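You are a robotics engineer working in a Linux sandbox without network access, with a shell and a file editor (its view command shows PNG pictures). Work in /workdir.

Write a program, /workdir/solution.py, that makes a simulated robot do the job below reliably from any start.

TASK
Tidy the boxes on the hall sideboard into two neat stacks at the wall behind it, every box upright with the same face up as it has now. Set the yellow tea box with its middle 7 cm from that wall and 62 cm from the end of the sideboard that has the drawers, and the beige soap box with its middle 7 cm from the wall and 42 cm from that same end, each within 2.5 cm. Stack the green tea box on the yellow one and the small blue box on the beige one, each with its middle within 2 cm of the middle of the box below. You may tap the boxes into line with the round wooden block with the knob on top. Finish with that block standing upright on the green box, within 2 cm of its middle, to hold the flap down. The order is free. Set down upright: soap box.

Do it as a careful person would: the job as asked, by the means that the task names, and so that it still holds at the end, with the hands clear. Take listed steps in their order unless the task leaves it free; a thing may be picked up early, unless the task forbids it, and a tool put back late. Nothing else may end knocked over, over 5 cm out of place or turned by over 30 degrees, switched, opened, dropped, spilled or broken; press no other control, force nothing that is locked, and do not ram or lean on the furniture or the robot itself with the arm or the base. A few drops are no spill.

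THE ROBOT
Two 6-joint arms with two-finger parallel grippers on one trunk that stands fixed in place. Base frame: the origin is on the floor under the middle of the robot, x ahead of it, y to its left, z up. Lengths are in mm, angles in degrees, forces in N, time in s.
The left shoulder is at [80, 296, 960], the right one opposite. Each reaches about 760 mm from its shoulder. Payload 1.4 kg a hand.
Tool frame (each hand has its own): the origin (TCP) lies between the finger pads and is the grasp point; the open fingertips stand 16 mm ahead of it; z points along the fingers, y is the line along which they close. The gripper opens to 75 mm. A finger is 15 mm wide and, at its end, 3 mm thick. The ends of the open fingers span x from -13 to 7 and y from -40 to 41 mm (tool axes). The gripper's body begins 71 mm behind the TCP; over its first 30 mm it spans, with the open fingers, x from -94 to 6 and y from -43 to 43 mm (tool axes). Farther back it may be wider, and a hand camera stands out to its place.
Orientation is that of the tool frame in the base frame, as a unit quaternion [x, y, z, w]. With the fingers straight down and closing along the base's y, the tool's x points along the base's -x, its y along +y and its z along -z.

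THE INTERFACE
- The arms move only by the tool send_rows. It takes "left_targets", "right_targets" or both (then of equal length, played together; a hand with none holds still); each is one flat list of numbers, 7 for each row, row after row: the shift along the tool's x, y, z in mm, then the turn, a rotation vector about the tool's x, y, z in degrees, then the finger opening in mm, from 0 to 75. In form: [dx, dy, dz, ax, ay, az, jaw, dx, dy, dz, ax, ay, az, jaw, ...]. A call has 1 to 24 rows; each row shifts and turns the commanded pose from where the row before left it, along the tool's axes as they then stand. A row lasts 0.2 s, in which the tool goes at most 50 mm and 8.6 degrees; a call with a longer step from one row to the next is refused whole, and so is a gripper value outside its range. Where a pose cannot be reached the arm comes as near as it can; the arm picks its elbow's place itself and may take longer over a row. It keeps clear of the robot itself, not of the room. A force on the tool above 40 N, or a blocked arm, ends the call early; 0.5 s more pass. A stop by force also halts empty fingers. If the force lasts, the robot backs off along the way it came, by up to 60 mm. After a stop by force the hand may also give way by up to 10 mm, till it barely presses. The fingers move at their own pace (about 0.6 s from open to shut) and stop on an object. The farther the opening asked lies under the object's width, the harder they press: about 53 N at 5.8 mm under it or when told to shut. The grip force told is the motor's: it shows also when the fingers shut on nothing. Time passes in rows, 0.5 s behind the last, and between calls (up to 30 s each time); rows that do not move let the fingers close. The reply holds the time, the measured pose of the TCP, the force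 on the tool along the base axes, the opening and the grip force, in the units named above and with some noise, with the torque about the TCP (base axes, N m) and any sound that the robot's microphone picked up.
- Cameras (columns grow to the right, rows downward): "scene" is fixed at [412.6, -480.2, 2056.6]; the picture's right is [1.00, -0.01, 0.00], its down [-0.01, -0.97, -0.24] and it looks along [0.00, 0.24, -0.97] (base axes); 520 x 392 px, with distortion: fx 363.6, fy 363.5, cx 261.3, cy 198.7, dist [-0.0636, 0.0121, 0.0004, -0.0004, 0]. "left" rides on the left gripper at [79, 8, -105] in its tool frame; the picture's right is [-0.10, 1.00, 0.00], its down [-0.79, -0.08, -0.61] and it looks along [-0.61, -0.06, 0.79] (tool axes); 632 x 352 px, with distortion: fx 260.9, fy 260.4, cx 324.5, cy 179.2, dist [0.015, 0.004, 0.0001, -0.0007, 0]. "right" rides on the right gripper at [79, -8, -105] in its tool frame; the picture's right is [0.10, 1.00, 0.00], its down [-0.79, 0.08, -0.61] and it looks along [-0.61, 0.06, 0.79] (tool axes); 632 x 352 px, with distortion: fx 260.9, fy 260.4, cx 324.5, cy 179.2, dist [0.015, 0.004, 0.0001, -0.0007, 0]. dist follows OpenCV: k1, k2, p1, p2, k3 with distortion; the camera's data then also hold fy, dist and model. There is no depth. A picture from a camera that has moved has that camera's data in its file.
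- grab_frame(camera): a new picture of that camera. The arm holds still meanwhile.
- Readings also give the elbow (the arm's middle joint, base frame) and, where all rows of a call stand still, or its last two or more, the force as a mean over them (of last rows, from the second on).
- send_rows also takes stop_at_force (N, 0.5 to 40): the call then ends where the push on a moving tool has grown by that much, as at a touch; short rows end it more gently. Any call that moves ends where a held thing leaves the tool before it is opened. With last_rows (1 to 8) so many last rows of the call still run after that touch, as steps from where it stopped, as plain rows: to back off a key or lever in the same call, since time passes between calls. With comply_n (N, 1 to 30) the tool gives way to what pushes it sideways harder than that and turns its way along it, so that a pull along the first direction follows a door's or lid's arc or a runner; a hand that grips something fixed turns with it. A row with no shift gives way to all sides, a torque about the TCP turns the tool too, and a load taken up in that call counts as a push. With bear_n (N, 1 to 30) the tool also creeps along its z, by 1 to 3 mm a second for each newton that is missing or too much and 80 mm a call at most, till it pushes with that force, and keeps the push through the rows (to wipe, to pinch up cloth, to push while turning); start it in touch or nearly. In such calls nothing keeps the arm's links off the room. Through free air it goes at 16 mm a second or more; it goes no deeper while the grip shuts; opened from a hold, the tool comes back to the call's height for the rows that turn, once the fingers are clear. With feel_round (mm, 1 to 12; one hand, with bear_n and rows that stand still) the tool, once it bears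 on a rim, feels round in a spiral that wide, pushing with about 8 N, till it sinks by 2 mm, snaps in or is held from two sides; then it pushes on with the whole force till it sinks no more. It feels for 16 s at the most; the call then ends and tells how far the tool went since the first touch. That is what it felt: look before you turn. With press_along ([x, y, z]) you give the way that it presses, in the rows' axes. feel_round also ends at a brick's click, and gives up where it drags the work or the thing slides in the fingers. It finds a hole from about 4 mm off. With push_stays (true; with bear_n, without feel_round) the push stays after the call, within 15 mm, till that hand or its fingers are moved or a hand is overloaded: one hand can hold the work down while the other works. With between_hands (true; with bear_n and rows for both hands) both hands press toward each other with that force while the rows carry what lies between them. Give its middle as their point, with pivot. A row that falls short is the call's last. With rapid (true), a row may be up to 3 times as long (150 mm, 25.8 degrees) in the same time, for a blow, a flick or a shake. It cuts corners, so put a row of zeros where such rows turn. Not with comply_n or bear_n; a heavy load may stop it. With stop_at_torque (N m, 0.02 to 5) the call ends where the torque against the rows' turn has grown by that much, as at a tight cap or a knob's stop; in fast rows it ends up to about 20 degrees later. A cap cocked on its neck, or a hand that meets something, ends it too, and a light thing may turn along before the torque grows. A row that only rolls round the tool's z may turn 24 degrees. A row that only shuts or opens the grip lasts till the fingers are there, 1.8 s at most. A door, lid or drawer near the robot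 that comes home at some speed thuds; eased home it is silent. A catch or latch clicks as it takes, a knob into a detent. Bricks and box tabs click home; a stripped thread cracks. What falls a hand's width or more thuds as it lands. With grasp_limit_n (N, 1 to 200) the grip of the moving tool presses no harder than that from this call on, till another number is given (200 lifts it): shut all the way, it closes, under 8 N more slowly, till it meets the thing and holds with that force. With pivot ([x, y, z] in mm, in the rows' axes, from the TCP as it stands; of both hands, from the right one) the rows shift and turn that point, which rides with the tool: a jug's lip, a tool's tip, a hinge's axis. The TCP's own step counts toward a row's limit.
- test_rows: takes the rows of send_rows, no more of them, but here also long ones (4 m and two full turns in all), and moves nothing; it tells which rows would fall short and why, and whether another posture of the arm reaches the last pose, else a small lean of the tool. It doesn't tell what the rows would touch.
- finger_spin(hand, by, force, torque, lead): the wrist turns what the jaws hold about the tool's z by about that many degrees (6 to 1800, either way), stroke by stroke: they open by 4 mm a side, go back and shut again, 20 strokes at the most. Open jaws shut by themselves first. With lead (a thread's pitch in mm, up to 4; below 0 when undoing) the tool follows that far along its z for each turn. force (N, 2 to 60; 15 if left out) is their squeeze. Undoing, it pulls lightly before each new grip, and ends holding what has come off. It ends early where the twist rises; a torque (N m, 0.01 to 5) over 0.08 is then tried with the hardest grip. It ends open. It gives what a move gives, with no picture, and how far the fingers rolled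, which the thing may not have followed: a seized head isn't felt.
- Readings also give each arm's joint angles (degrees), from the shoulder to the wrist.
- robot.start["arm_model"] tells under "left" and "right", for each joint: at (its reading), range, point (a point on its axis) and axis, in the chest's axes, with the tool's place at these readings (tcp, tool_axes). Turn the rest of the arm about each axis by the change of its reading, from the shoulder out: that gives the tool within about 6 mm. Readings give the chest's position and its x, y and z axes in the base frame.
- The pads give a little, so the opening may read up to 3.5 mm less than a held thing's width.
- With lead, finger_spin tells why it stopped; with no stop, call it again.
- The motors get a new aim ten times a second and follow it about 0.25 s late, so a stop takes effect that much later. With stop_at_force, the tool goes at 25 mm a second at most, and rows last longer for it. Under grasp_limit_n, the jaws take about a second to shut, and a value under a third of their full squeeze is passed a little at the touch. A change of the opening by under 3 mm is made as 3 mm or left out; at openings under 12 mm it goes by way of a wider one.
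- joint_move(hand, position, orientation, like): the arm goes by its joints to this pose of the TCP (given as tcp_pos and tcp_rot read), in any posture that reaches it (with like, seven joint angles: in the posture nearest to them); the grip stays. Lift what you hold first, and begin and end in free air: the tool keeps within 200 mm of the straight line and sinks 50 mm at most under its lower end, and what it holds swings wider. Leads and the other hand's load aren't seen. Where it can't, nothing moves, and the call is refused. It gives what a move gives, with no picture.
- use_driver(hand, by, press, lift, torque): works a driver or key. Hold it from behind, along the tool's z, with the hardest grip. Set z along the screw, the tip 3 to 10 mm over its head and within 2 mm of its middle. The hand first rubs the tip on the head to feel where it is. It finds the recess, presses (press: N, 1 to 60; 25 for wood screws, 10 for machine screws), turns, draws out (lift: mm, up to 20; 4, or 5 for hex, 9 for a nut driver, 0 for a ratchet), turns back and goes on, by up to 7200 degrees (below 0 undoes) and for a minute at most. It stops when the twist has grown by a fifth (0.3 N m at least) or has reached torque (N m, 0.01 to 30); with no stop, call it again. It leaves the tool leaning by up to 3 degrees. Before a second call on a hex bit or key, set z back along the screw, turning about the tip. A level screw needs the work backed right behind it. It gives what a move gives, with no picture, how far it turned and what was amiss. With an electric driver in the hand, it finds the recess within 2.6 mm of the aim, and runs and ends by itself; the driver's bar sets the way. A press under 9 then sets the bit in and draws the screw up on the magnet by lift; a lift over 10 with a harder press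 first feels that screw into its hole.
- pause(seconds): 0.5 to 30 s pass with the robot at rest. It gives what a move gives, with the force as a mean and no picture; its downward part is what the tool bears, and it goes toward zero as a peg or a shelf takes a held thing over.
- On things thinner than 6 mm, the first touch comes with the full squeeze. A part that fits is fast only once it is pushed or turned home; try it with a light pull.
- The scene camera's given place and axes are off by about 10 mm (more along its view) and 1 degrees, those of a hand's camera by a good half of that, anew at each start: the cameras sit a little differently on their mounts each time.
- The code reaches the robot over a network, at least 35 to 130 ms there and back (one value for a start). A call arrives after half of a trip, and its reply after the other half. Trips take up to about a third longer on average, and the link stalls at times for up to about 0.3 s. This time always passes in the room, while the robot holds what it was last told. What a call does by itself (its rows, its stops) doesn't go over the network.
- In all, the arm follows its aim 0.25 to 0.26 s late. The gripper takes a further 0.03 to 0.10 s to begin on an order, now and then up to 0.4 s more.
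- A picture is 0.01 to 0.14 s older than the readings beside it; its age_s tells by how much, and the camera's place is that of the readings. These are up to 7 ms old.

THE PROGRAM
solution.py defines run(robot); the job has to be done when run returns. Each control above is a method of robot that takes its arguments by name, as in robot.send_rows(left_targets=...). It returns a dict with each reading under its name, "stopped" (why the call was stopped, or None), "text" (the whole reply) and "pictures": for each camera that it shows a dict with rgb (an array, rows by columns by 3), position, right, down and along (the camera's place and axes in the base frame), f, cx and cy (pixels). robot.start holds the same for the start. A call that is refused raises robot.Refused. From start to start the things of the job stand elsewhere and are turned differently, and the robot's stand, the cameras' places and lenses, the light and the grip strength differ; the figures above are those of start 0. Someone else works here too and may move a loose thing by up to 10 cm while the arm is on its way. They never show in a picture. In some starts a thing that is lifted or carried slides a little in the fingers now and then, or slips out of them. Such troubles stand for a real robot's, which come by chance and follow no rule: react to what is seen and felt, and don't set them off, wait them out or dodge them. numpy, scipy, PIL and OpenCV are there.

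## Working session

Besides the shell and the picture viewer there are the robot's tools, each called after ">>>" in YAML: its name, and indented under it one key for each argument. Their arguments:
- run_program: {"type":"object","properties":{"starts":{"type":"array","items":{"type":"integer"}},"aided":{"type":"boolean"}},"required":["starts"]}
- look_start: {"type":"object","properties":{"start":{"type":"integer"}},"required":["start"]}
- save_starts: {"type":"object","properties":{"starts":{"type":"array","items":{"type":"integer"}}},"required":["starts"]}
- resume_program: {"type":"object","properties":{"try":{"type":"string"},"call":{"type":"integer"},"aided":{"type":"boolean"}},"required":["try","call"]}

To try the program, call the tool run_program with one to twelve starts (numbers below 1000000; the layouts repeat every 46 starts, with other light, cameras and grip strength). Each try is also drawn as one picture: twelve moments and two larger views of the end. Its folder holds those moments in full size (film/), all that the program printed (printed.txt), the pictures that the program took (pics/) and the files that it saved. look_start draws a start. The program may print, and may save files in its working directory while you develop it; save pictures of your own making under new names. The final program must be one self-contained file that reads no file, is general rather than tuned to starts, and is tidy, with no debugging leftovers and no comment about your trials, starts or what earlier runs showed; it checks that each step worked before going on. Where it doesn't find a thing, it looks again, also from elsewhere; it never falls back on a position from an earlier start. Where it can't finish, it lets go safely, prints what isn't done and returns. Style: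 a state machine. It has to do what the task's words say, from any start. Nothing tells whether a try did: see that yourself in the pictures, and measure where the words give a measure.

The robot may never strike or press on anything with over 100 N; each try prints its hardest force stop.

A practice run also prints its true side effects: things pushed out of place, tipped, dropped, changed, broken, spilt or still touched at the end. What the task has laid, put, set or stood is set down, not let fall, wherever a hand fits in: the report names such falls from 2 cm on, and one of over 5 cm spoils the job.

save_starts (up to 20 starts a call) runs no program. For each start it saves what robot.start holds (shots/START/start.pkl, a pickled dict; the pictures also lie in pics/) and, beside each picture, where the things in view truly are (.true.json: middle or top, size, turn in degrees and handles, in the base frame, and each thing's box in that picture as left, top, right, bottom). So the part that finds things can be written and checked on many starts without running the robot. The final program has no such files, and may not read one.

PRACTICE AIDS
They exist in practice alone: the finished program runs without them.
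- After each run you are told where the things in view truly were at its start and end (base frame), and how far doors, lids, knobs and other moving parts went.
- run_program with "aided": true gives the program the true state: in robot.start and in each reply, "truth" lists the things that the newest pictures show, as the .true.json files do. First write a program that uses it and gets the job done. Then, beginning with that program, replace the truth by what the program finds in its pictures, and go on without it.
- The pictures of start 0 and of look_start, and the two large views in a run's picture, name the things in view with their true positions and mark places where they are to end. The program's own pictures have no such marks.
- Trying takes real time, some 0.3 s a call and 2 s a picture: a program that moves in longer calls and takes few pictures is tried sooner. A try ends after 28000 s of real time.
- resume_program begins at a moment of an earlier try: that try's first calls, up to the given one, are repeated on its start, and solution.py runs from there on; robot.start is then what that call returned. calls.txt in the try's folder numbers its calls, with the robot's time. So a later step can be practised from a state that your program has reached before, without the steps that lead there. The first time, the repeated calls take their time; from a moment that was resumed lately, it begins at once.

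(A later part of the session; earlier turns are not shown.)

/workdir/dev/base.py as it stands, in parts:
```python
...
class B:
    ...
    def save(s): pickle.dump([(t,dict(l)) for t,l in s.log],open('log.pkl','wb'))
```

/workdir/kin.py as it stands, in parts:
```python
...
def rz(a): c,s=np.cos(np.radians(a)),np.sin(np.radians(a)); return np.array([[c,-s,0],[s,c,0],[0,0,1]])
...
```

>>> run_program:
  starts: [4]
  aided: true

```text
start 4: the program ran to its end; ended at 42 s after 50 calls; force stops 0; side effects: none; picture: runs/004_start4/film.png
truly, at the start (base frame, mm): camomile box middle [467.0, -172.0, 926.0], turned -180.0 degrees; hall sideboard top [530.0, 0.0, 890.0], turned -180.0 degrees; mint tea box middle [451.0, -74.0, 926.0], turned -180.0 degrees; laundry soap bar middle [519.0, 272.0, 920.0], turned -90.0 degrees; dye box middle [455.0, 261.0, 940.0], turned -90.0 degrees; grater pusher middle [367.0, 131.0, 941.0], turned 58.0 degrees; hall bulb drawer middle [465.0, 300.0, 731.0], slid to 0.0 (shut 0.0, open 210.0); moth paper box middle [423.0, -259.0, 560.0], turned -92.0 degrees; moth paper box middle [482.0, -254.0, 560.0], turned -91.0 degrees; hall linen drawer middle [465.0, 300.0, 498.0], slid to 0.0 (shut 0.0, open 210.0); hall cupboard left door middle [356.0, -102.0, 482.0], turned to 0.0 degrees (shut 0.0, open 105.0); hall cupboard right door middle [356.0, -402.0, 482.0], turned to 0.0 degrees (shut 0.0, open 105.0)
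truly, at the end (base frame, mm): camomile box middle [467.0, -172.0, 926.0], turned -180.0 degrees; hall sideboard top [530.0, 0.0, 890.0], turned -180.0 degrees; mint tea box middle [451.0, -74.0, 926.0], turned -180.0 degrees; laundry soap bar middle [519.0, 272.0, 920.0], turned -90.0 degrees; dye box middle [455.0, 261.0, 940.0], turned -90.0 degrees; grater pusher middle [367.0, 131.0, 941.0], turned 58.0 degrees
truly, parts that move: hall bulb drawer slides from 0 (shut) to 210 (open) mm: 0 at the start, 0 to 0 on the way, 0 at the end; hall linen drawer slides from 0 (shut) to 210 (open) mm: 0 at the start, 0 to 0 on the way, 0 at the end; hall cupboard left door turns from 0 (shut) to 105 (open) degrees: 0 at the start, 0 to 0 on the way, 0 at the end; hall cupboard right door turns from 0 (shut) to 105 (open) degrees: 0 at the start, 0 to 0 on the way, 0 at the end
t [-0.5  0.8  0.1] F [-3.6, -4.0, -3.3] w 75.0 0.0 None []
 right t 23.0 cmd [ 400. -250. 1060.] err [  0.6   0.5 -33.2] rot [ 0.1 -0.4 -0.5] F [-4.9, 0.3, -3.8] w 75.0 0.1 None []
 right t 24.5 cmd [ 330. -120. 1100.] err [  0.1  -0.4 -35.6] rot [ 0.5 -0.3  0.4] F [-1.7, -3.8, -4.0] w 75.0 0.0 None []
 right t 25.7 cmd [ 330. -120. 1100.] err [ -0.3  -1.1 -34.2] rot [-0.1 -2.5 -0.2] F [-4.6, -2.3, -4.1] w 75.0 0.1 None []
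 right t 27.6 cmd [ 500. -170. 1080.] err [  1.7   0.5 -31.5] rot [ 0.2 -1.4  0.2] F [-2.3, -0.4, -1.6] w 75.0 0.1 None []
 right t 29.2 cmd [ 640.  -60. 1040.] err [  0.1  -2.8 -20.3] rot [ 0.4 -2.   0.1] F [4.3, 2.2, 2.2] w 75.0 0.1 None []
[0, 0, 10] right t 30.1 cmd [ 640.  -60. 1050.] err [  2.3  -1.1 -19.1] rot [ 0.7 -2.7  0.2] F [-6.5, -3.2, -4.0] w 75.0 0.1 None []
[0, 0, -10] right t 30.8 cmd [ 640.  -60. 1040.] err [  2.8  -0.5 -12.7] rot [ 0.9 -2.8  0.1] F [-0.7, 0.2, 2.2] w 75.0 0.0 None []
[0, 0, -3] right t 31.6 cmd [ 640.  -60. 1037.] err [  2.9  -1.  -12. ] rot [ 0.8 -2.9 -0. ] F [2.9, 1.4, 2.7] w 75.0 0.0 None []
[0, 0, -3] right t 32.4 cmd [ 640.  -60. 1034.] err [  2.7  -0.7 -12.5] rot [ 0.8 -2.8  0.1] F [-0.5, -1.5, 2.2] w 75.0 0.0 None []
[0, 0, -3] right t 33.1 cmd [ 640.  -60. 1031.] err [  3.1  -0.6 -12.6] rot [ 0.8 -2.9  0.2] F [0.3, 0.5, 2.2] w 75.0 0.1 None []
[0, 3, 0] right t 33.9 cmd [ 640.  -57. 1031.] err [  2.8  -1.5 -18.9] rot [ 0.5 -2.4  0.1] F [-6.5, -3.3, -1.8] w 75.0 0.0 None []
[0, 3, 0] right t 34.6 cmd [ 640.  -54. 1031.] err [  3.1  -0.8 -17.7] rot [ 0.6 -2.7  0.2] F [-6.6, -3.0, -2.1] w 75.0 0.0 None []
[0, 3, 0] right t 35.4 cmd [ 640.  -51. 1031.] err [  3.5  -0.9 -15.6] rot [ 0.5 -2.9  0.3] F [-6.9, -4.5, -2.3] w 75.0 0.0 None []
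[0, -3, 0] right t 36.2 cmd [ 640.  -54. 1031.] err [  3.9   1.4 -15.5] rot [ 0.5 -2.9  0.3] F [-0.8, -0.4, 1.0] w 75.0 0.0 None []
[0, -3, 0] right t 36.9 cmd [ 640.  -57. 1031.] err [  3.9   2.6 -17.2] rot [ 0.4 -2.7  0.1] F [0.5, 2.0, 1.0] w 75.0 0.1 None []
[0, -3, 0] right t 37.7 cmd [ 640.  -60. 1031.] err [  3.1   2.8 -22.4] rot [ 0.1 -2.2  0.1] F [3.6, 2.3, 1.0] w 75.0 0.0 None []
[-5, 0, 0] right t 38.5 cmd [ 635.  -60. 1031.] err [  4.7   1.5 -31. ] rot [-0.3 -1.3  0.1] F [5.6, 3.1, 0.8] w 75.0 0.0 None []
[-5, 0, 0] right t 39.2 cmd [ 630.  -60. 1031.] err [  4.8   0.8 -29.4] rot [-0.2 -1.3  0.1] F [7.6, 4.3, 1.7] w 75.0 0.0 None []
pause right t 41.8 cmd [ 630.  -60. 1031.] err [  4.8   0.8 -29.6] rot [-0.3 -1.3  0.2] F [5.8, 3.4, 0.9] w 75.0 0.1 None []
```

```bash
cd /workdir; ls runs/004_start4 runs/004_start4/pics | tr '\n' ' '; head -c 7000 runs/004_start4/printed.txt; head -20 runs/004_start4/calls.txt | cut -c1-200
```

```text
runs/004_start4: calls.txt film film.png log.pkl pics printed.txt solution.py  runs/004_start4/pics: 000_left.json 000_left.png 000_right.json 000_right.png 000_scene.json 000_scene.png 009_scene.json 009_scene.png 012_left.json 012_left.png 013_right.json 013_right.png 014_scene.json 014_scene.png 016_left.json 016_left.png 017_scene.json 017_scene.png 020_right.json 020_right.png 023_right.json 023_right.png 025_right.json 025_right.png 027_right.json 027_right.png 029_right.json 029_right.png 032_right.json 032_right.png 034_right.json 034_right.png 035_scene.json 035_scene.png 038_right.json 038_right.png 039_scene.json 039_scene.png zero left t 0.8 cmd [299.8 246.5 884.9] err [0.  0.2 0. ] rot [0. 0. 0.] F [0.2, 0.2, -0.4] w 75.0 0.0 None []
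up left t 2.3 cmd [ 299.8  246.5 1064.9] err [ -1.3   0.6 -31.7] rot [ 0.   0.  -0.1] F [-1.9, 1.4, -2.2] w 75.0 0.1 None []
zero right t 3.1 cmd [ 296.3 -246.8  884.4] err [ 0.  -0.1  0. ] rot [-0.  -0.  -0.1] F [-0.3, -0.7, -0.3] w 75.0 0.0 None []
up right t 4.7 cmd [ 296.3 -246.8 1064.4] err [ -1.5  -0.3 -33.9] rot [ 0.1 -0.1 -0. ] F [-3.3, -0.9, -2.7] w 75.0 0.0 None []
clock: 4.7
left_tcp_pos: [298.7, 247.0, 1033.3]
left_tcp_rot: [0.001, 1.0, 0.003, 0.003]
left_contact_force: [-3.0, 1.6, -3.4]
left_torque: [0.01, -0.03, -0.06]
left_grip_width: 75.0
left_grip_force: 0.1
left_joint angles: [10.9, 4.3, 0.0, 87.9, 87.6, 90.4, 10.8]
left_elbow: [98.9, 292.1, 1222.9]
right_tcp_pos: [294.8, -247.1, 1030.5]
right_tcp_rot: [-0.001, 1.0, -0.003, -0.004]
right_contact_force: [-3.3, -0.9, -2.7]
right_torque: [0.02, -0.02, 0.01]
right_grip_width: 75.0
right_grip_force: 0.0
right_joint angles: [11.0, 4.0, 0.0, 89.0, 87.5, 90.3, 10.9]
right_elbow: [98.1, -293.0, 1223.2]
right hand out of reach, approached as far as the arm can: row 5 (row 5: joint 4 at its end (1 is at the shoulder); short by 33.0 mm and 0.0 degrees)
right joints allow a turn about the tool's z of: [90.0, -120.0]
chest position: [-0.1, 0.0, 960.1]
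chest axes: [[1.0, 0.0, 0.0], [0.0, 1.0, 0.0], [0.0, 0.0, 1.0]]
zero right t 5.4 cmd [ 296.3 -246.8 1064.4] err [ -1.5  -0.1 -33.8] rot [ 0.  -0.2  0. ] F [-3.0, -1.3, -3.0] w 75.0 0.0 None []
zero right t 6.2 cmd [ 296.3 -246.8 1064.4] err [ -1.5   0.  -33.8] rot [ 0.  -0.2  0. ] F [-2.8, -0.8, -2.8] w 75.0 0.0 None []
zero right t 7.0 cmd [ 296.3 -246.8 1064.4] err [ -1.4   0.  -33.8] rot [ 0.  -0.2  0. ] F [-3.2, -0.9, -2.9] w 75.0 0.2 None []
taken
dict_keys(['stopped', 'text', 'taken', 'truth', 'pictures'])
 left t 9.8 cmd [ 400.  150. 1150.] err [ -4.8   0.6 -31. ] rot [0.1 0.5 0.4] F [-1.2, 1.0, -1.5] w 75.0 0.0 None []
 right t 11.8 cmd [ 420. -120. 1120.] err [ -2.6  -2.7 -32.7] rot [-0.1  0.7  0.2] F [-2.6, -2.1, -2.1] w 75.0 0.0 None []
 right t 13.4 cmd [ 400. -120. 1120.] err [  2.4   1.2 -33.2] rot [0.3 0.7 0.2] F [2.5, 1.2, 2.7] w 75.0 0.1 None []
 left t 15.9 cmd [ 300.  350. 1150.] err [  7.9 -13.6 -32.9] rot [-0.7 -1.6 -3.7] F [2.2, 0.2, 2.9] w 75.0 0.0 None []
 right t 18.1 cmd [ 420. -170. 1060.] err [ -1.1   1.1 -31.4] rot [-0.1 -0.6 -0.4] F [-5.5, -2.0, -3.0] w 75.0 0.0 None []
 right t 19.5 cmd [ 420. -170. 1060.] err [  0.8   0.9 -34.4] rot [ 0.3  0.3 -0.1] F [4.4, 1.1, 2.8] w 75.0 0.1 None []
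 right t 20.5 cmd [ 380. -170. 1030.] err [  1.5   1.9 -32.2] rot [0.1 0.3 0.1] F [4.0, 1.4, 2.6] w 75.0 0.0 None []
 right t 21.5 cmd [ 400. -120. 1060.] err [ -1.5  -0.6 -36. ] rot [-0.5  0.8  0.1] F [-3.6, -4.0, -3.3] w 75.0 0.0 None []
 right t 23.0 cmd [ 400. -250. 1060.] err [  0.6   0.5 -33.2] rot [ 0.1 -0.4 -0.5] F [-4.9, 0.3, -3.8] w 75.0 0.1 None []
 right t 24.5 cmd [ 330. -120. 1100.] err [  0.1  -0.4 -35.6] rot [ 0.5 -0.3  0.4] F [-1.7, -3.8, -4.0] w 75.0 0.0 None []
 right t 25.7 cmd [ 330. -120. 1100.] err [ -0.3  -1.1 -34.2] rot [-0.1 -2.5 -0.2] F [-4.6, -2.3, -4.1] w 75.0 0.1 None []
 right t 27.6 cmd [ 500. -170. 1080.] err [  1.7   0.5 -31.5] rot [ 0.2 -1.4  0.2] F [-2.3, -0.4, -1.6] w 75.0 0.1 None []
 right t 29.2 cmd [ 640.  -60. 1040.] err [  0.1  -2.8 -20.3] rot [ 0.4 -2.   0.1] F [4.3, 2.2, 2.2] w 75.0 0.1 None []
[0, 0, 10] right t 30.1 cmd [ 640.  -60. 1050.] err [  2.3  -1.1 -19.1] rot [ 0.7 -2.7  0.2] F [-6.5, -3.2, -4.0] w 75.0 0.1 None []
[0, 0, -10] right t 30.8 cmd [ 640.  -60. 1040.] err [  2.8  -0.5 -12.7] rot [ 0.9 -2.8  0.1] F [-0.7, 0.2, 2.2] w 75.0 0.0 None []
[0, 0, -3] right t 31.6 cmd [ 640.  -60. 1037.] err [  2.9  -1.  -12. ] rot [ 0.8 -2.9 -0. ] F [2.9, 1.4, 2.7] w 75.0 0.0 None []
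[0, 0, -3] right t 32.4 cmd [ 640.  -60. 1034.] err [  2.7  -0.7 -12.5] rot [ 0.8 -2.8  0.1] F [-0.5, -1.5, 2.2] w 75.0 0.0 None []
[0, 0, -3] right t 33.1 cmd [ 640.  -60. 1031.] err [  3.1  -0.6 -12.6] rot [ 0.8 -2.9  0.2] F [0.3, 0.5, 2.2] w 75.0 0.1 None []
[0, 3, 0] right t 33.9 cmd [ 640.  -57. 1031.] err [  2.8  -1.5 -18.9] rot [ 0.5 -2.4  0.1] F [-6.5, -3.3, -1.8] w 75.0 0.0 None []
[0, 3, 0] right t 34.6 cmd [ 640.  -54. 1031.] err [  3.1  -0.8 -17.7] rot [ 0.6 -2.7  0.2] F [-6.6, -3.0, -2.1] w 75.0 0.0 None []
[0, 3, 0] right t 35.4 cmd [ 640.  -51. 1031.] err [  3.5  -0.9 -15.6] rot [ 0.5 -2.9  0.3] F [-6.9, -4.5, -2.3] w 75.0 0.0 None []
[0, -3, 0] right t 36.2 cmd [ 640.  -54. 1031.] err [  3.9   1.4 -15.5] rot [ 0.5 -2.9  0.3] F [-0.8, -0.4, 1.0] w 75.0 0.0 None []
[0, -3, 0] right t 36.9 cmd [ 640.  -57. 1031.] err [  3.9   2.6 -17.2] rot [ 0.4 -2.7  0.1] F [0.5, 2.0, 1.0] w 75.0 0.1 None []
[0, -3, 0] right t 37.7 cmd [ 640.  -60. 1031.] err [  3.1   2.8 -22.4] rot [ 0.1 -2.2  0.1] F [3.6, 2.3, 1.0] w 75.0 0.0 None []
[-5, 0, 0] right t 38.5 cmd [ 635.  -60. 1031.] err [  4.7   1.5 -31. ] rot [-0.3 -1.3  0.1] F [5.6, 3.1, 0.8] w 75.0 0.0 None []
[-5, 0, 0] right t 39.2 cmd [ 630.  -60. 1031.] err [  4.8   0.8 -29.4] rot [-0.2 -1.3  0.1] F [7.6, 4.3, 1.7] w 75.0 0.0 None []
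pause right t 41.8 cmd [ 630.  -60. 1031.] err [  4.8   0.8 -29.6] rot [-0.3 -1.3  0.2] F [5.8, 3.4, 0.9] w 75.0 0.1 None []
1 0.8 s send_rows
2 2.3 s send_rows
3 3.1 s send_rows
4 4.7 s send_rows
5 5.4 s send_rows
6 6.2 s send_rows
7 7.0 s send_rows
8 7.0 s grab_frame
9 9.8 s send_rows
10 11.8 s send_rows
11 11.8 s grab_frame
12 12.0 s grab_frame
13 12.1 s grab_frame
14 13.4 s send_rows
15 13.5 s grab_frame
16 13.6 s grab_frame
17 15.9 s send_rows
18 18.1 s send_rows
19 18.1 s grab_frame
20 19.5 s send_rows
```

```bash
cd /workdir; cat > mos.py <<'E'
import sys
from PIL import Image
def mos(files,out,cols=3,scale=1):
    ims=[Image.open(f).convert('RGB') for f in files]
    w=int(max(i.width for i in ims)*scale);h=int(max(i.height for i in ims)*scale)
    M=Image.new('RGB',(w*cols,h*((len(ims)+cols-1)//cols)))
    for k,i in enumerate(ims): M.paste(i.resize((int(i.width*scale),int(i.height*scale)),Image.LANCZOS),((k%cols)*w,(k//cols)*h))
    M.save(out)
if __name__=='__main__': mos(sys.argv[4:],sys.argv[1],int(sys.argv[2]),float(sys.argv[3]))
E
cd runs/004_start4/pics; python3 ../../../mos.py /workdir/pics/a.png 3 1 012_left.png 016_left.png 013_right.png 020_right.png 023_right.png 025_right.png 027_right.png 029_right.png 032_right.png 034_right.png 038_right.png; python3 ../../../mos.py /workdir/pics/b.png 2 1.6 009_scene.png 014_scene.png 017_scene.png 039_scene.png
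```

```text
(no output)
```

View /workdir/pics/a.png

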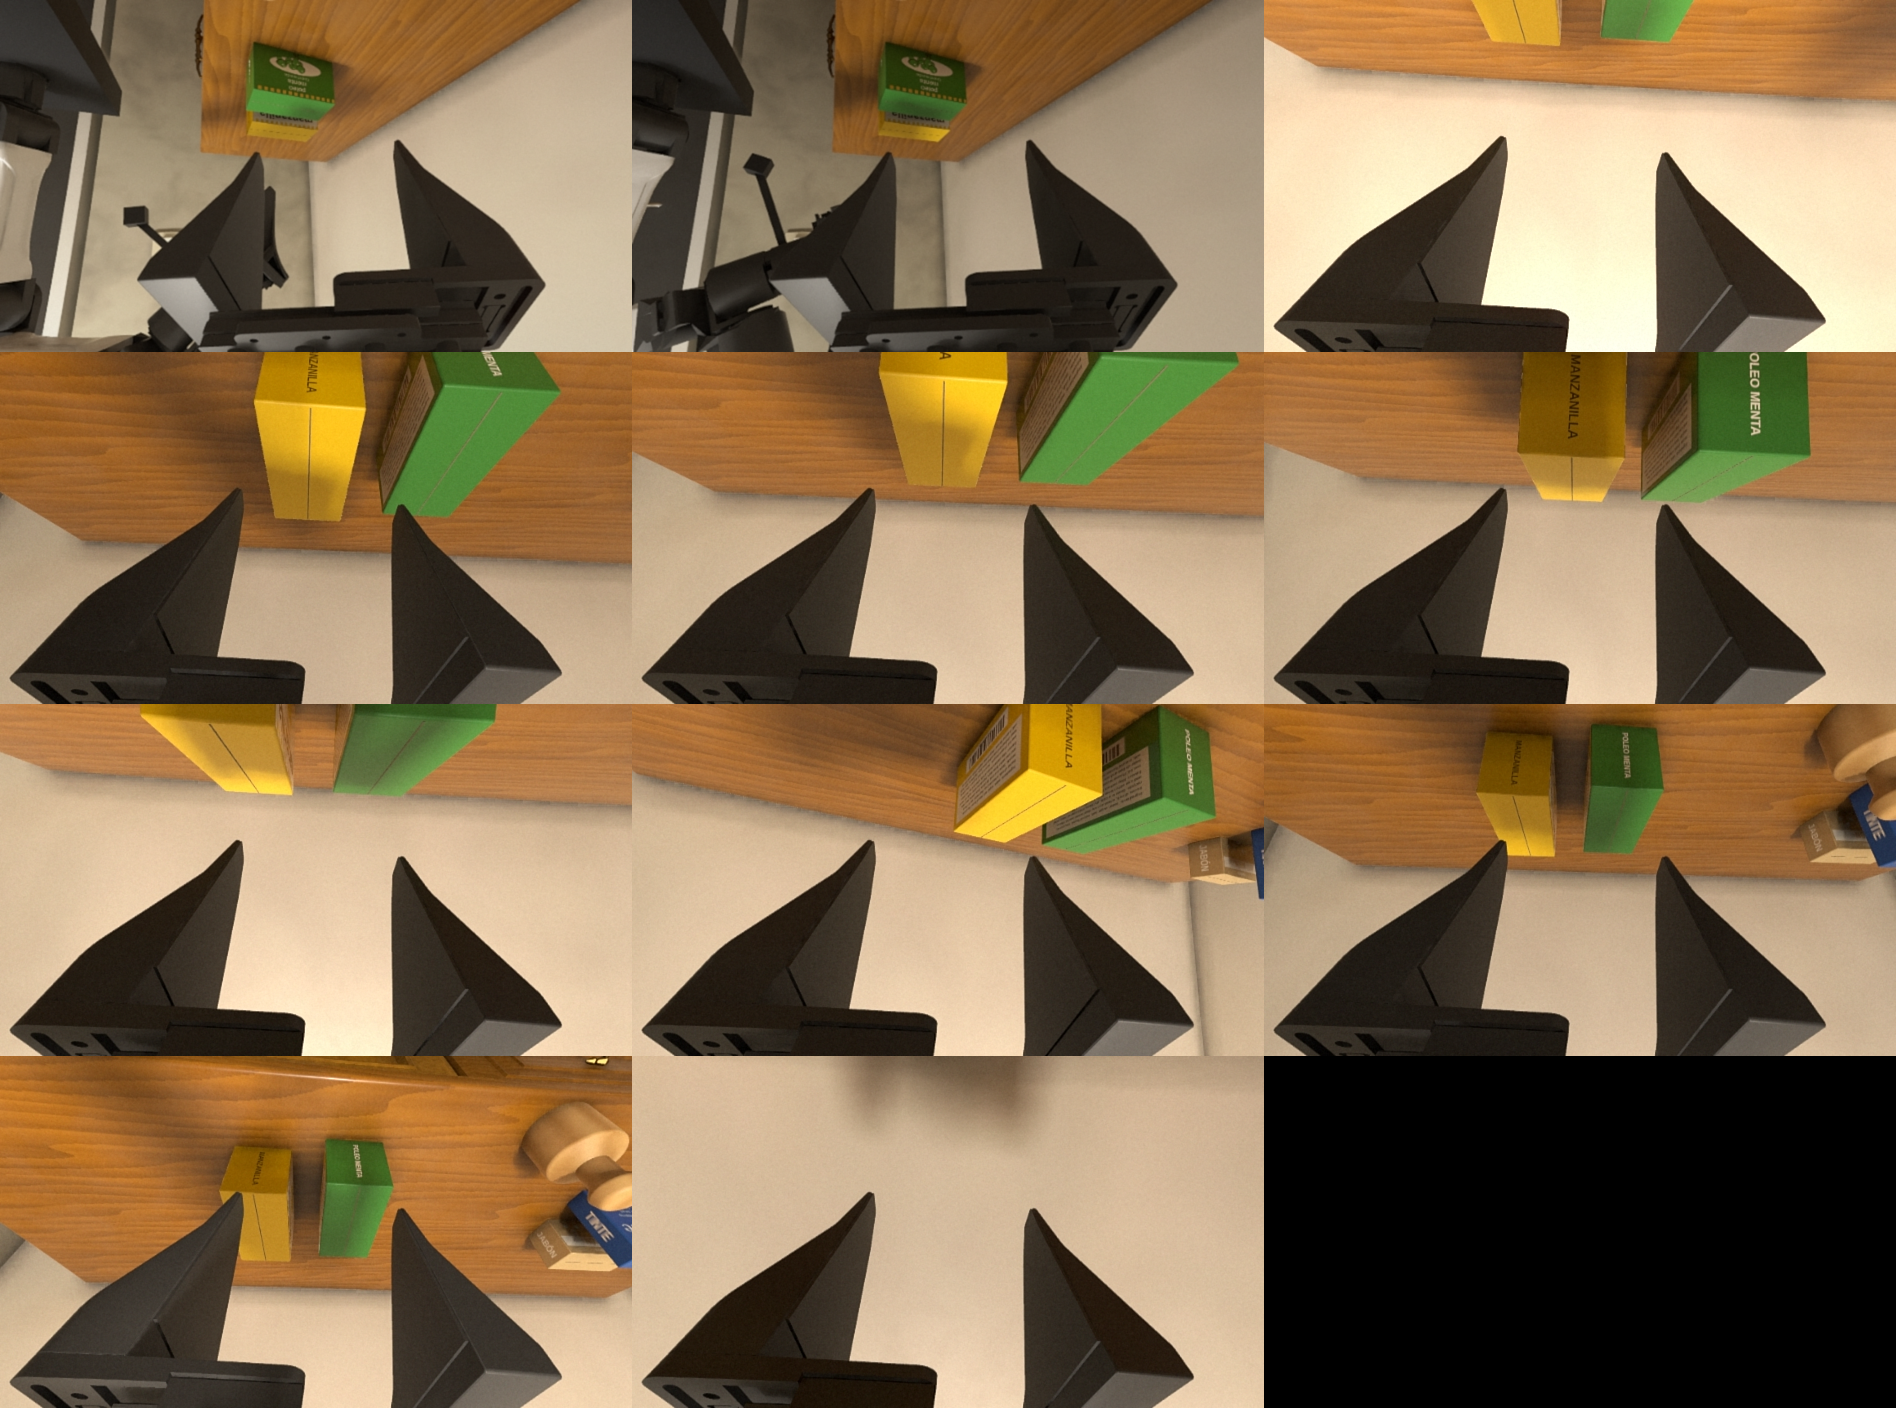

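View /workdir/pics/b.png

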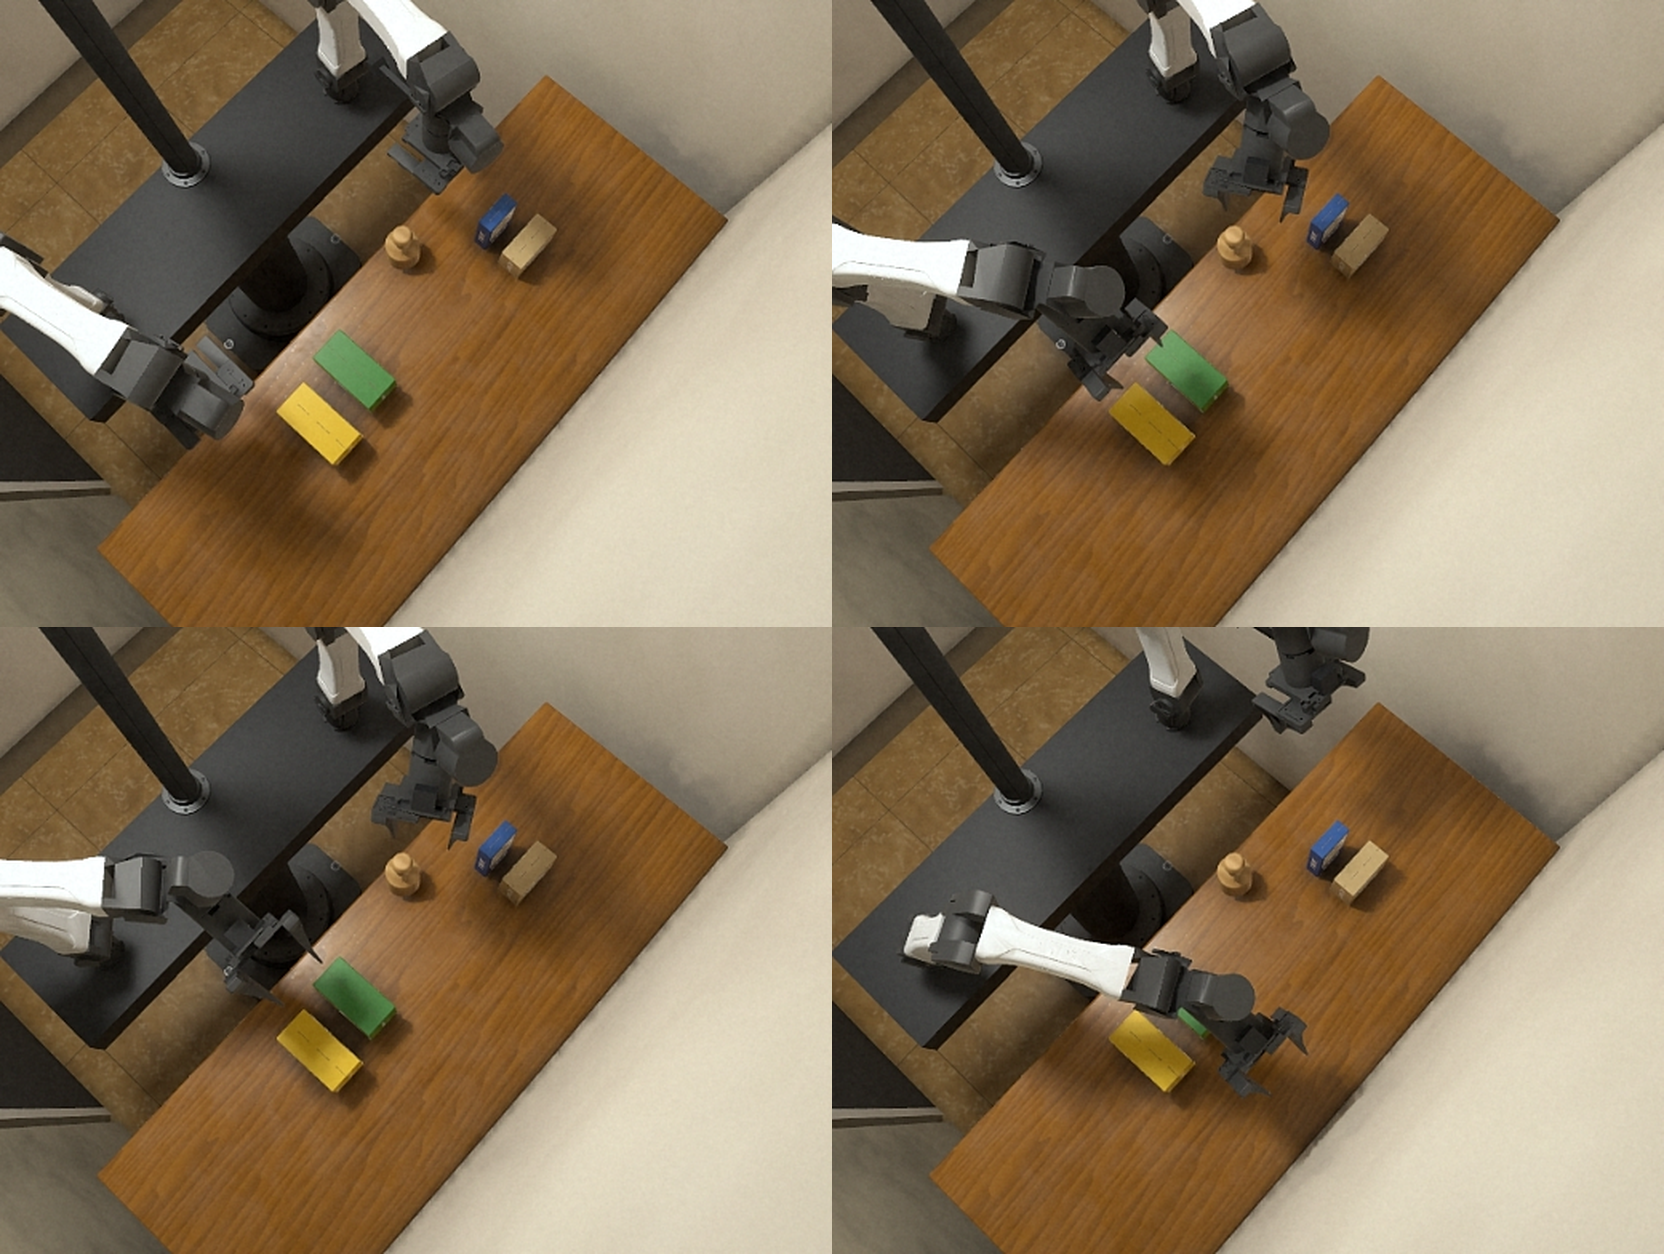

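```bash
cd /workdir; cat > cam0.py <<'E'
import numpy as np,cv2,pickle,json,itertools
from scipy.spatial.transform import Rotation as Ro
from scipy.optimize import least_squares
from kin import *
np.set_printoptions(precision=1,suppress=True,linewidth=170)
def campose(p):
    R=np.array([p['right'],p['down'],p['along']]).T;u,_,v=np.linalg.svd(R);return u@v,np.array(p['position'],float)
def proj(p,R,C,X):
    c=(X-C)@R;x=c[...,0]/c[...,2];y=c[...,1]/c[...,2];k1,k2,p1,p2,k3=p['dist'];r=x*x+y*y;g=1+k1*r+k2*r*r
    return np.stack([p['f']*(x*g+2*p1*x*y+p2*(r+2*x*x))+p['cx'],p['fy']*(y*g+p1*(r+2*y*y)+2*p2*x*y)+p['cy']],-1)
SG=np.array(list(itertools.product([-.5,.5],repeat=3)))
def corners(t): return np.array(t['centre'])+(SG*t['size'])@rz(t['yaw']).T
def fit(p,things,sp=20,sr=5):
    R0,C0=campose(p);H,W=p['rgb'].shape[:2]
    T=[t for t in things if 'box' in t and t['name'].split()[0] in('camomile','mint','laundry','dye')]
    def res(x):
        R=Ro.from_rotvec(np.radians(x[3:])).as_matrix()@R0;C=C0+x[:3];o=[]
        for t in T:
            u=proj(p,R,C,corners(t));b=np.array(t['box'])
            if b[0]>0 and b[1]>0 and b[2]<W and b[3]<H: o+=list((np.r_[u.min(0),u.max(0)]-b)/.4)
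        return np.r_[o,x[:3]/sp,x[3:]/sr]
    s=least_squares(res,np.zeros(6),loss='soft_l1');x=s.x
    return x,s.fun[:-6]*.4,Ro.from_rotvec(np.radians(x[3:])).as_matrix()@R0,C0+x[:3]
if __name__=='__main__':
    log=pickle.load(open('runs/004_start4/log.pkl','rb'))
    for tag,L in log:
        for c,p in L.get('pictures',{}).items():
            tr=L['truth']
            if tag=='start': print(type(tr),str(tr)[:300]);continue
            th=tr[c] if isinstance(tr,dict) and c in tr else tr
            if isinstance(th,dict): th=th['things']
            x,r,_,_=fit(p,th);print(c,p['position'],x,len(r),r)
E
python3 cam0.py
```

```text
<class 'list'> [{'name': 'camomile box', 'centre': [467.0, -172.0, 926.0], 'size': [120.0, 62.0, 72.0], 'yaw': -180.0, 'tilt': 0, 'foot_top_z': [890.0, 962.0]}, {'name': 'hall sideboard', 'top': [530.0, 0.0, 890.0], 'size': [340.0, 1000.0], 'yaw': -180.0}, {'name': 'mint tea box', 'centre': [451.0, -74.0, 926.0], 
<class 'list'> [{'name': 'camomile box', 'centre': [467.0, -172.0, 926.0], 'size': [120.0, 62.0, 72.0], 'yaw': -180.0, 'tilt': 0, 'foot_top_z': [890.0, 962.0]}, {'name': 'hall sideboard', 'top': [530.0, 0.0, 890.0], 'size': [340.0, 1000.0], 'yaw': -180.0}, {'name': 'mint tea box', 'centre': [451.0, -74.0, 926.0], 
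<class 'list'> [{'name': 'camomile box', 'centre': [467.0, -172.0, 926.0], 'size': [120.0, 62.0, 72.0], 'yaw': -180.0, 'tilt': 0, 'foot_top_z': [890.0, 962.0]}, {'name': 'hall sideboard', 'top': [530.0, 0.0, 890.0], 'size': [340.0, 1000.0], 'yaw': -180.0}, {'name': 'mint tea box', 'centre': [451.0, -74.0, 926.0], 
scene [ 623.1 -137.7 2090.6] [0. 0. 0. 0. 0. 0.] 0 []
left [ 338.1  265.1 1149. ] [0. 0. 0. 0. 0. 0.] 0 []
right [ 287.5 -129.9 1106.8] [0. 0. 0. 0. 0. 0.] 0 []
scene [ 623.1 -137.7 2090.6] [0. 0. 0. 0. 0. 0.] 0 []
left [ 338.1  265.1 1149.1] [0. 0. 0. 0. 0. 0.] 0 []
scene [ 623.1 -137.7 2090.6] [0. 0. 0. 0. 0. 0.] 0 []
right [ 307.8 -175.  1098.3] [0. 0. 0. 0. 0. 0.] 0 []
right [ 296.  -175.9 1066. ] [0. 0. 0. 0. 0. 0.] 0 []
right [ 251.1 -175.5 1016.2] [0. 0. 0. 0. 0. 0.] 0 []
right [ 267.1 -127.7 1020.9] [0. 0. 0. 0. 0. 0.] 0 []
right [ 282.4 -299.2 1055.2] [0. 0. 0. 0. 0. 0.] 0 []
right [ 208.9 -128.4 1114.8] [0. 0. 0. 0. 0. 0.] 0 []
right [ 229.7 -127.2 1150.6] [0. 0. 0. 0. 0. 0.] 0 []
scene [ 623.1 -137.7 2090.6] [0. 0. 0. 0. 0. 0.] 0 []
right [512.  -69.4 994.2] [0. 0. 0. 0. 0. 0.] 0 []
scene [ 623.1 -137.7 2090.6] [0. 0. 0. 0. 0. 0.] 0 []
```

```bash
cd /workdir; cat > t2.py <<'E'
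from cam0 import *
from PIL import Image
tiles=[];stats={}
for s in range(40):
    d=pickle.load(open(f'shots/{s}/start.pkl','rb'));p=d['pictures']['scene']
    th=json.load(open(f'shots/{s}/pics/000_scene.true.json'))['things']
    x,r,R,C=fit(p,th,10,1)
    dr=[t for t in th if 'drawer' in t['name']][0]['centre'];wall,end=dr[0]+285,dr[1]+260
    img=p['rgb'].astype(np.float32)
    def col(X):
        u=proj(p,R,C,np.array(X,float)).astype(np.float32);return np.median(cv2.remap(img,u[None,:,0],u[None,:,1],cv2.INTER_LINEAR)[0],0)
    g=np.array([[a,b,0] for a in(-.3,0,.3) for b in(-.25,.25)])
    c={t['name'][:4]:col(np.array(t['centre'])+[0,0,t['size'][2]/2]+(g*t['size']*(.4 if 'grat' in t['name'] else 1))@rz(t['yaw']).T) for t in th if t['name'][:4] in('camo','mint','laun','dye ','grat')}
    c['wood']=col([[wall-a,end-b,890] for a in(40,70,100) for b in range(100,1000,50)])
    c['wall']=col([[wall,end-b,a] for a in(960,1000,1050) for b in range(300,800,50)])
    if s<12: print(s,x,np.abs(r).max(),{k:v.astype(int).tolist() for k,v in c.items()})
    for k,v in c.items(): stats.setdefault(k,[]).append(np.log(v+8)-np.log(c['wood']+8))
    if s<6:
        X,Y=np.meshgrid(np.arange(wall-480,wall+60,2.),np.arange(end+60,end-1200,-2.));u=proj(p,R,C,np.dstack([X,Y,X*0+890])).astype(np.float32)
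        t=cv2.remap(p['rgb'],u[...,0],u[...,1],cv2.INTER_CUBIC)
        for a in (30,240): t[::6,a]=(0,255,0)
        for b in (30,590): t[b,::6]=(0,255,0)
        tiles.append(t)
np.set_printoptions(precision=2)
for k,v in stats.items():
    v=np.array(v);f=np.c_[v[:,0]-v[:,1],v[:,2]-v[:,1],v.mean(1)];print(k,f.mean(0),f.std(0),f.min(0),f.max(0))
Image.fromarray(np.hstack(tiles)).save('pics/a.png')
E
python3 t2.py
```

```text
0 [ 4.7  4.9 -4.1 -0.4  0.  -1.1] 0.7608001549277219 {'camo': [240, 188, 46], 'mint': [81, 135, 61], 'laun': [197, 160, 101], 'dye ': [63, 87, 130], 'grat': [206, 157, 93], 'wood': [137, 85, 35], 'wall': [190, 167, 135]}
1 [-0.3 -3.6 -2.7  0.3  0.9  0.3] 0.5369779547446569 {'camo': [254, 237, 83], 'mint': [107, 178, 85], 'laun': [251, 213, 148], 'dye ': [97, 130, 188], 'grat': [254, 212, 143], 'wood': [178, 116, 53], 'wall': [245, 222, 190]}
2 [ 1.7  4.9 12.1 -1.7  0.3  0.6] 1.0212299739301613 {'camo': [224, 171, 30], 'mint': [70, 120, 51], 'laun': [198, 158, 106], 'dye ': [58, 83, 132], 'grat': [200, 147, 88], 'wood': [128, 78, 32], 'wall': [180, 155, 131]}
3 [-3.8  1.8  0.3  0.  -0.2  0.1] 0.8588874135889171 {'camo': [239, 192, 44], 'mint': [80, 137, 64], 'laun': [204, 171, 117], 'dye ': [61, 90, 145], 'grat': [212, 164, 104], 'wood': [137, 88, 40], 'wall': [190, 172, 149]}
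4 [ 0.6  1.3  1.  -0.6 -1.4 -0.5] 0.9398853419195348 {'camo': [227, 190, 66], 'mint': [100, 149, 90], 'laun': [188, 161, 109], 'dye ': [41, 55, 77], 'grat': [200, 161, 106], 'wood': [130, 86, 37], 'wall': [183, 169, 146]}
5 [ 4.7 -0.1  1.  -0.1 -0.   0.5] 0.6628213946335677 {'camo': [254, 241, 86], 'mint': [113, 179, 83], 'laun': [255, 221, 147], 'dye ': [87, 118, 165], 'grat': [254, 204, 124], 'wood': [183, 118, 51], 'wall': [253, 224, 182]}
6 [ 0.5  1.7 20.6  0.3 -0.3  0.8] 0.8685217214897136 {'camo': [238, 195, 56], 'mint': [93, 145, 72], 'laun': [208, 171, 112], 'dye ': [52, 62, 80], 'grat': [203, 153, 90], 'wood': [142, 90, 38], 'wall': [199, 176, 144]}
7 [ 3.8 -4.5  3.2  1.   0.3 -0.3] 0.893428169195488 {'camo': [223, 174, 32], 'mint': [74, 125, 59], 'laun': [190, 155, 108], 'dye ': [54, 75, 118], 'grat': [206, 157, 101], 'wood': [128, 80, 36], 'wall': [179, 157, 139]}
8 [-0.5 -4.6 -5.6  0.5  0.1  0.6] 0.6809863775968665 {'camo': [238, 199, 64], 'mint': [97, 150, 70], 'laun': [230, 187, 127], 'dye ': [58, 68, 92], 'grat': [232, 179, 114], 'wood': [161, 101, 42], 'wall': [223, 193, 160]}
9 [ 1.1 17.1  8.8  0.2 -0.2  0.4] 0.8276825078254433 {'camo': [254, 217, 53], 'mint': [110, 167, 87], 'laun': [252, 208, 147], 'dye ': [77, 103, 156], 'grat': [238, 179, 112], 'wood': [165, 103, 47], 'wall': [227, 198, 168]}
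10 [10.6 -2.7 -0.3  0.6  0.4 -0.1] 0.9703180446175566 {'camo': [223, 185, 30], 'mint': [73, 134, 58], 'laun': [201, 172, 120], 'dye ': [60, 90, 145], 'grat': [204, 161, 100], 'wood': [130, 85, 36], 'wall': [180, 165, 145]}
11 [ 0.6 -0.4 11.  -0.3  0.8 -0.4] 1.579186487574674 {'camo': [247, 216, 78], 'mint': [106, 165, 80], 'laun': [240, 201, 133], 'dye ': [74, 98, 139], 'grat': [233, 181, 110], 'wood': [167, 108, 47], 'wall': [231, 207, 170]}
camo [-0.24 -0.51  0.44] [0.05 0.22 0.09] [-0.4  -0.88  0.06] [-0.15 -0.1   0.59]
mint [-0.88  0.04  0.13] [0.05 0.06 0.05] [-0.95 -0.03  0.07] [-0.75  0.26  0.34]
laun [-0.24  0.37  0.65] [0.01 0.03 0.05] [-0.31  0.33  0.51] [-0.22  0.49  0.86]
dye  [-0.68  1.09  0.05] [0.07 0.06 0.18] [-0.78  0.98 -0.33] [-0.5   1.19  0.31]
grat [-0.17  0.29  0.59] [0.02 0.03 0.04] [-0.23  0.25  0.52] [-0.15  0.34  0.66]
wood [0. 0. 0.] [0. 0. 0.] [0. 0. 0.] [0. 0. 0.]
wall [-0.31  0.57  0.71] [0.01 0.02 0.01] [-0.33  0.54  0.69] [-0.3   0.62  0.73]
```

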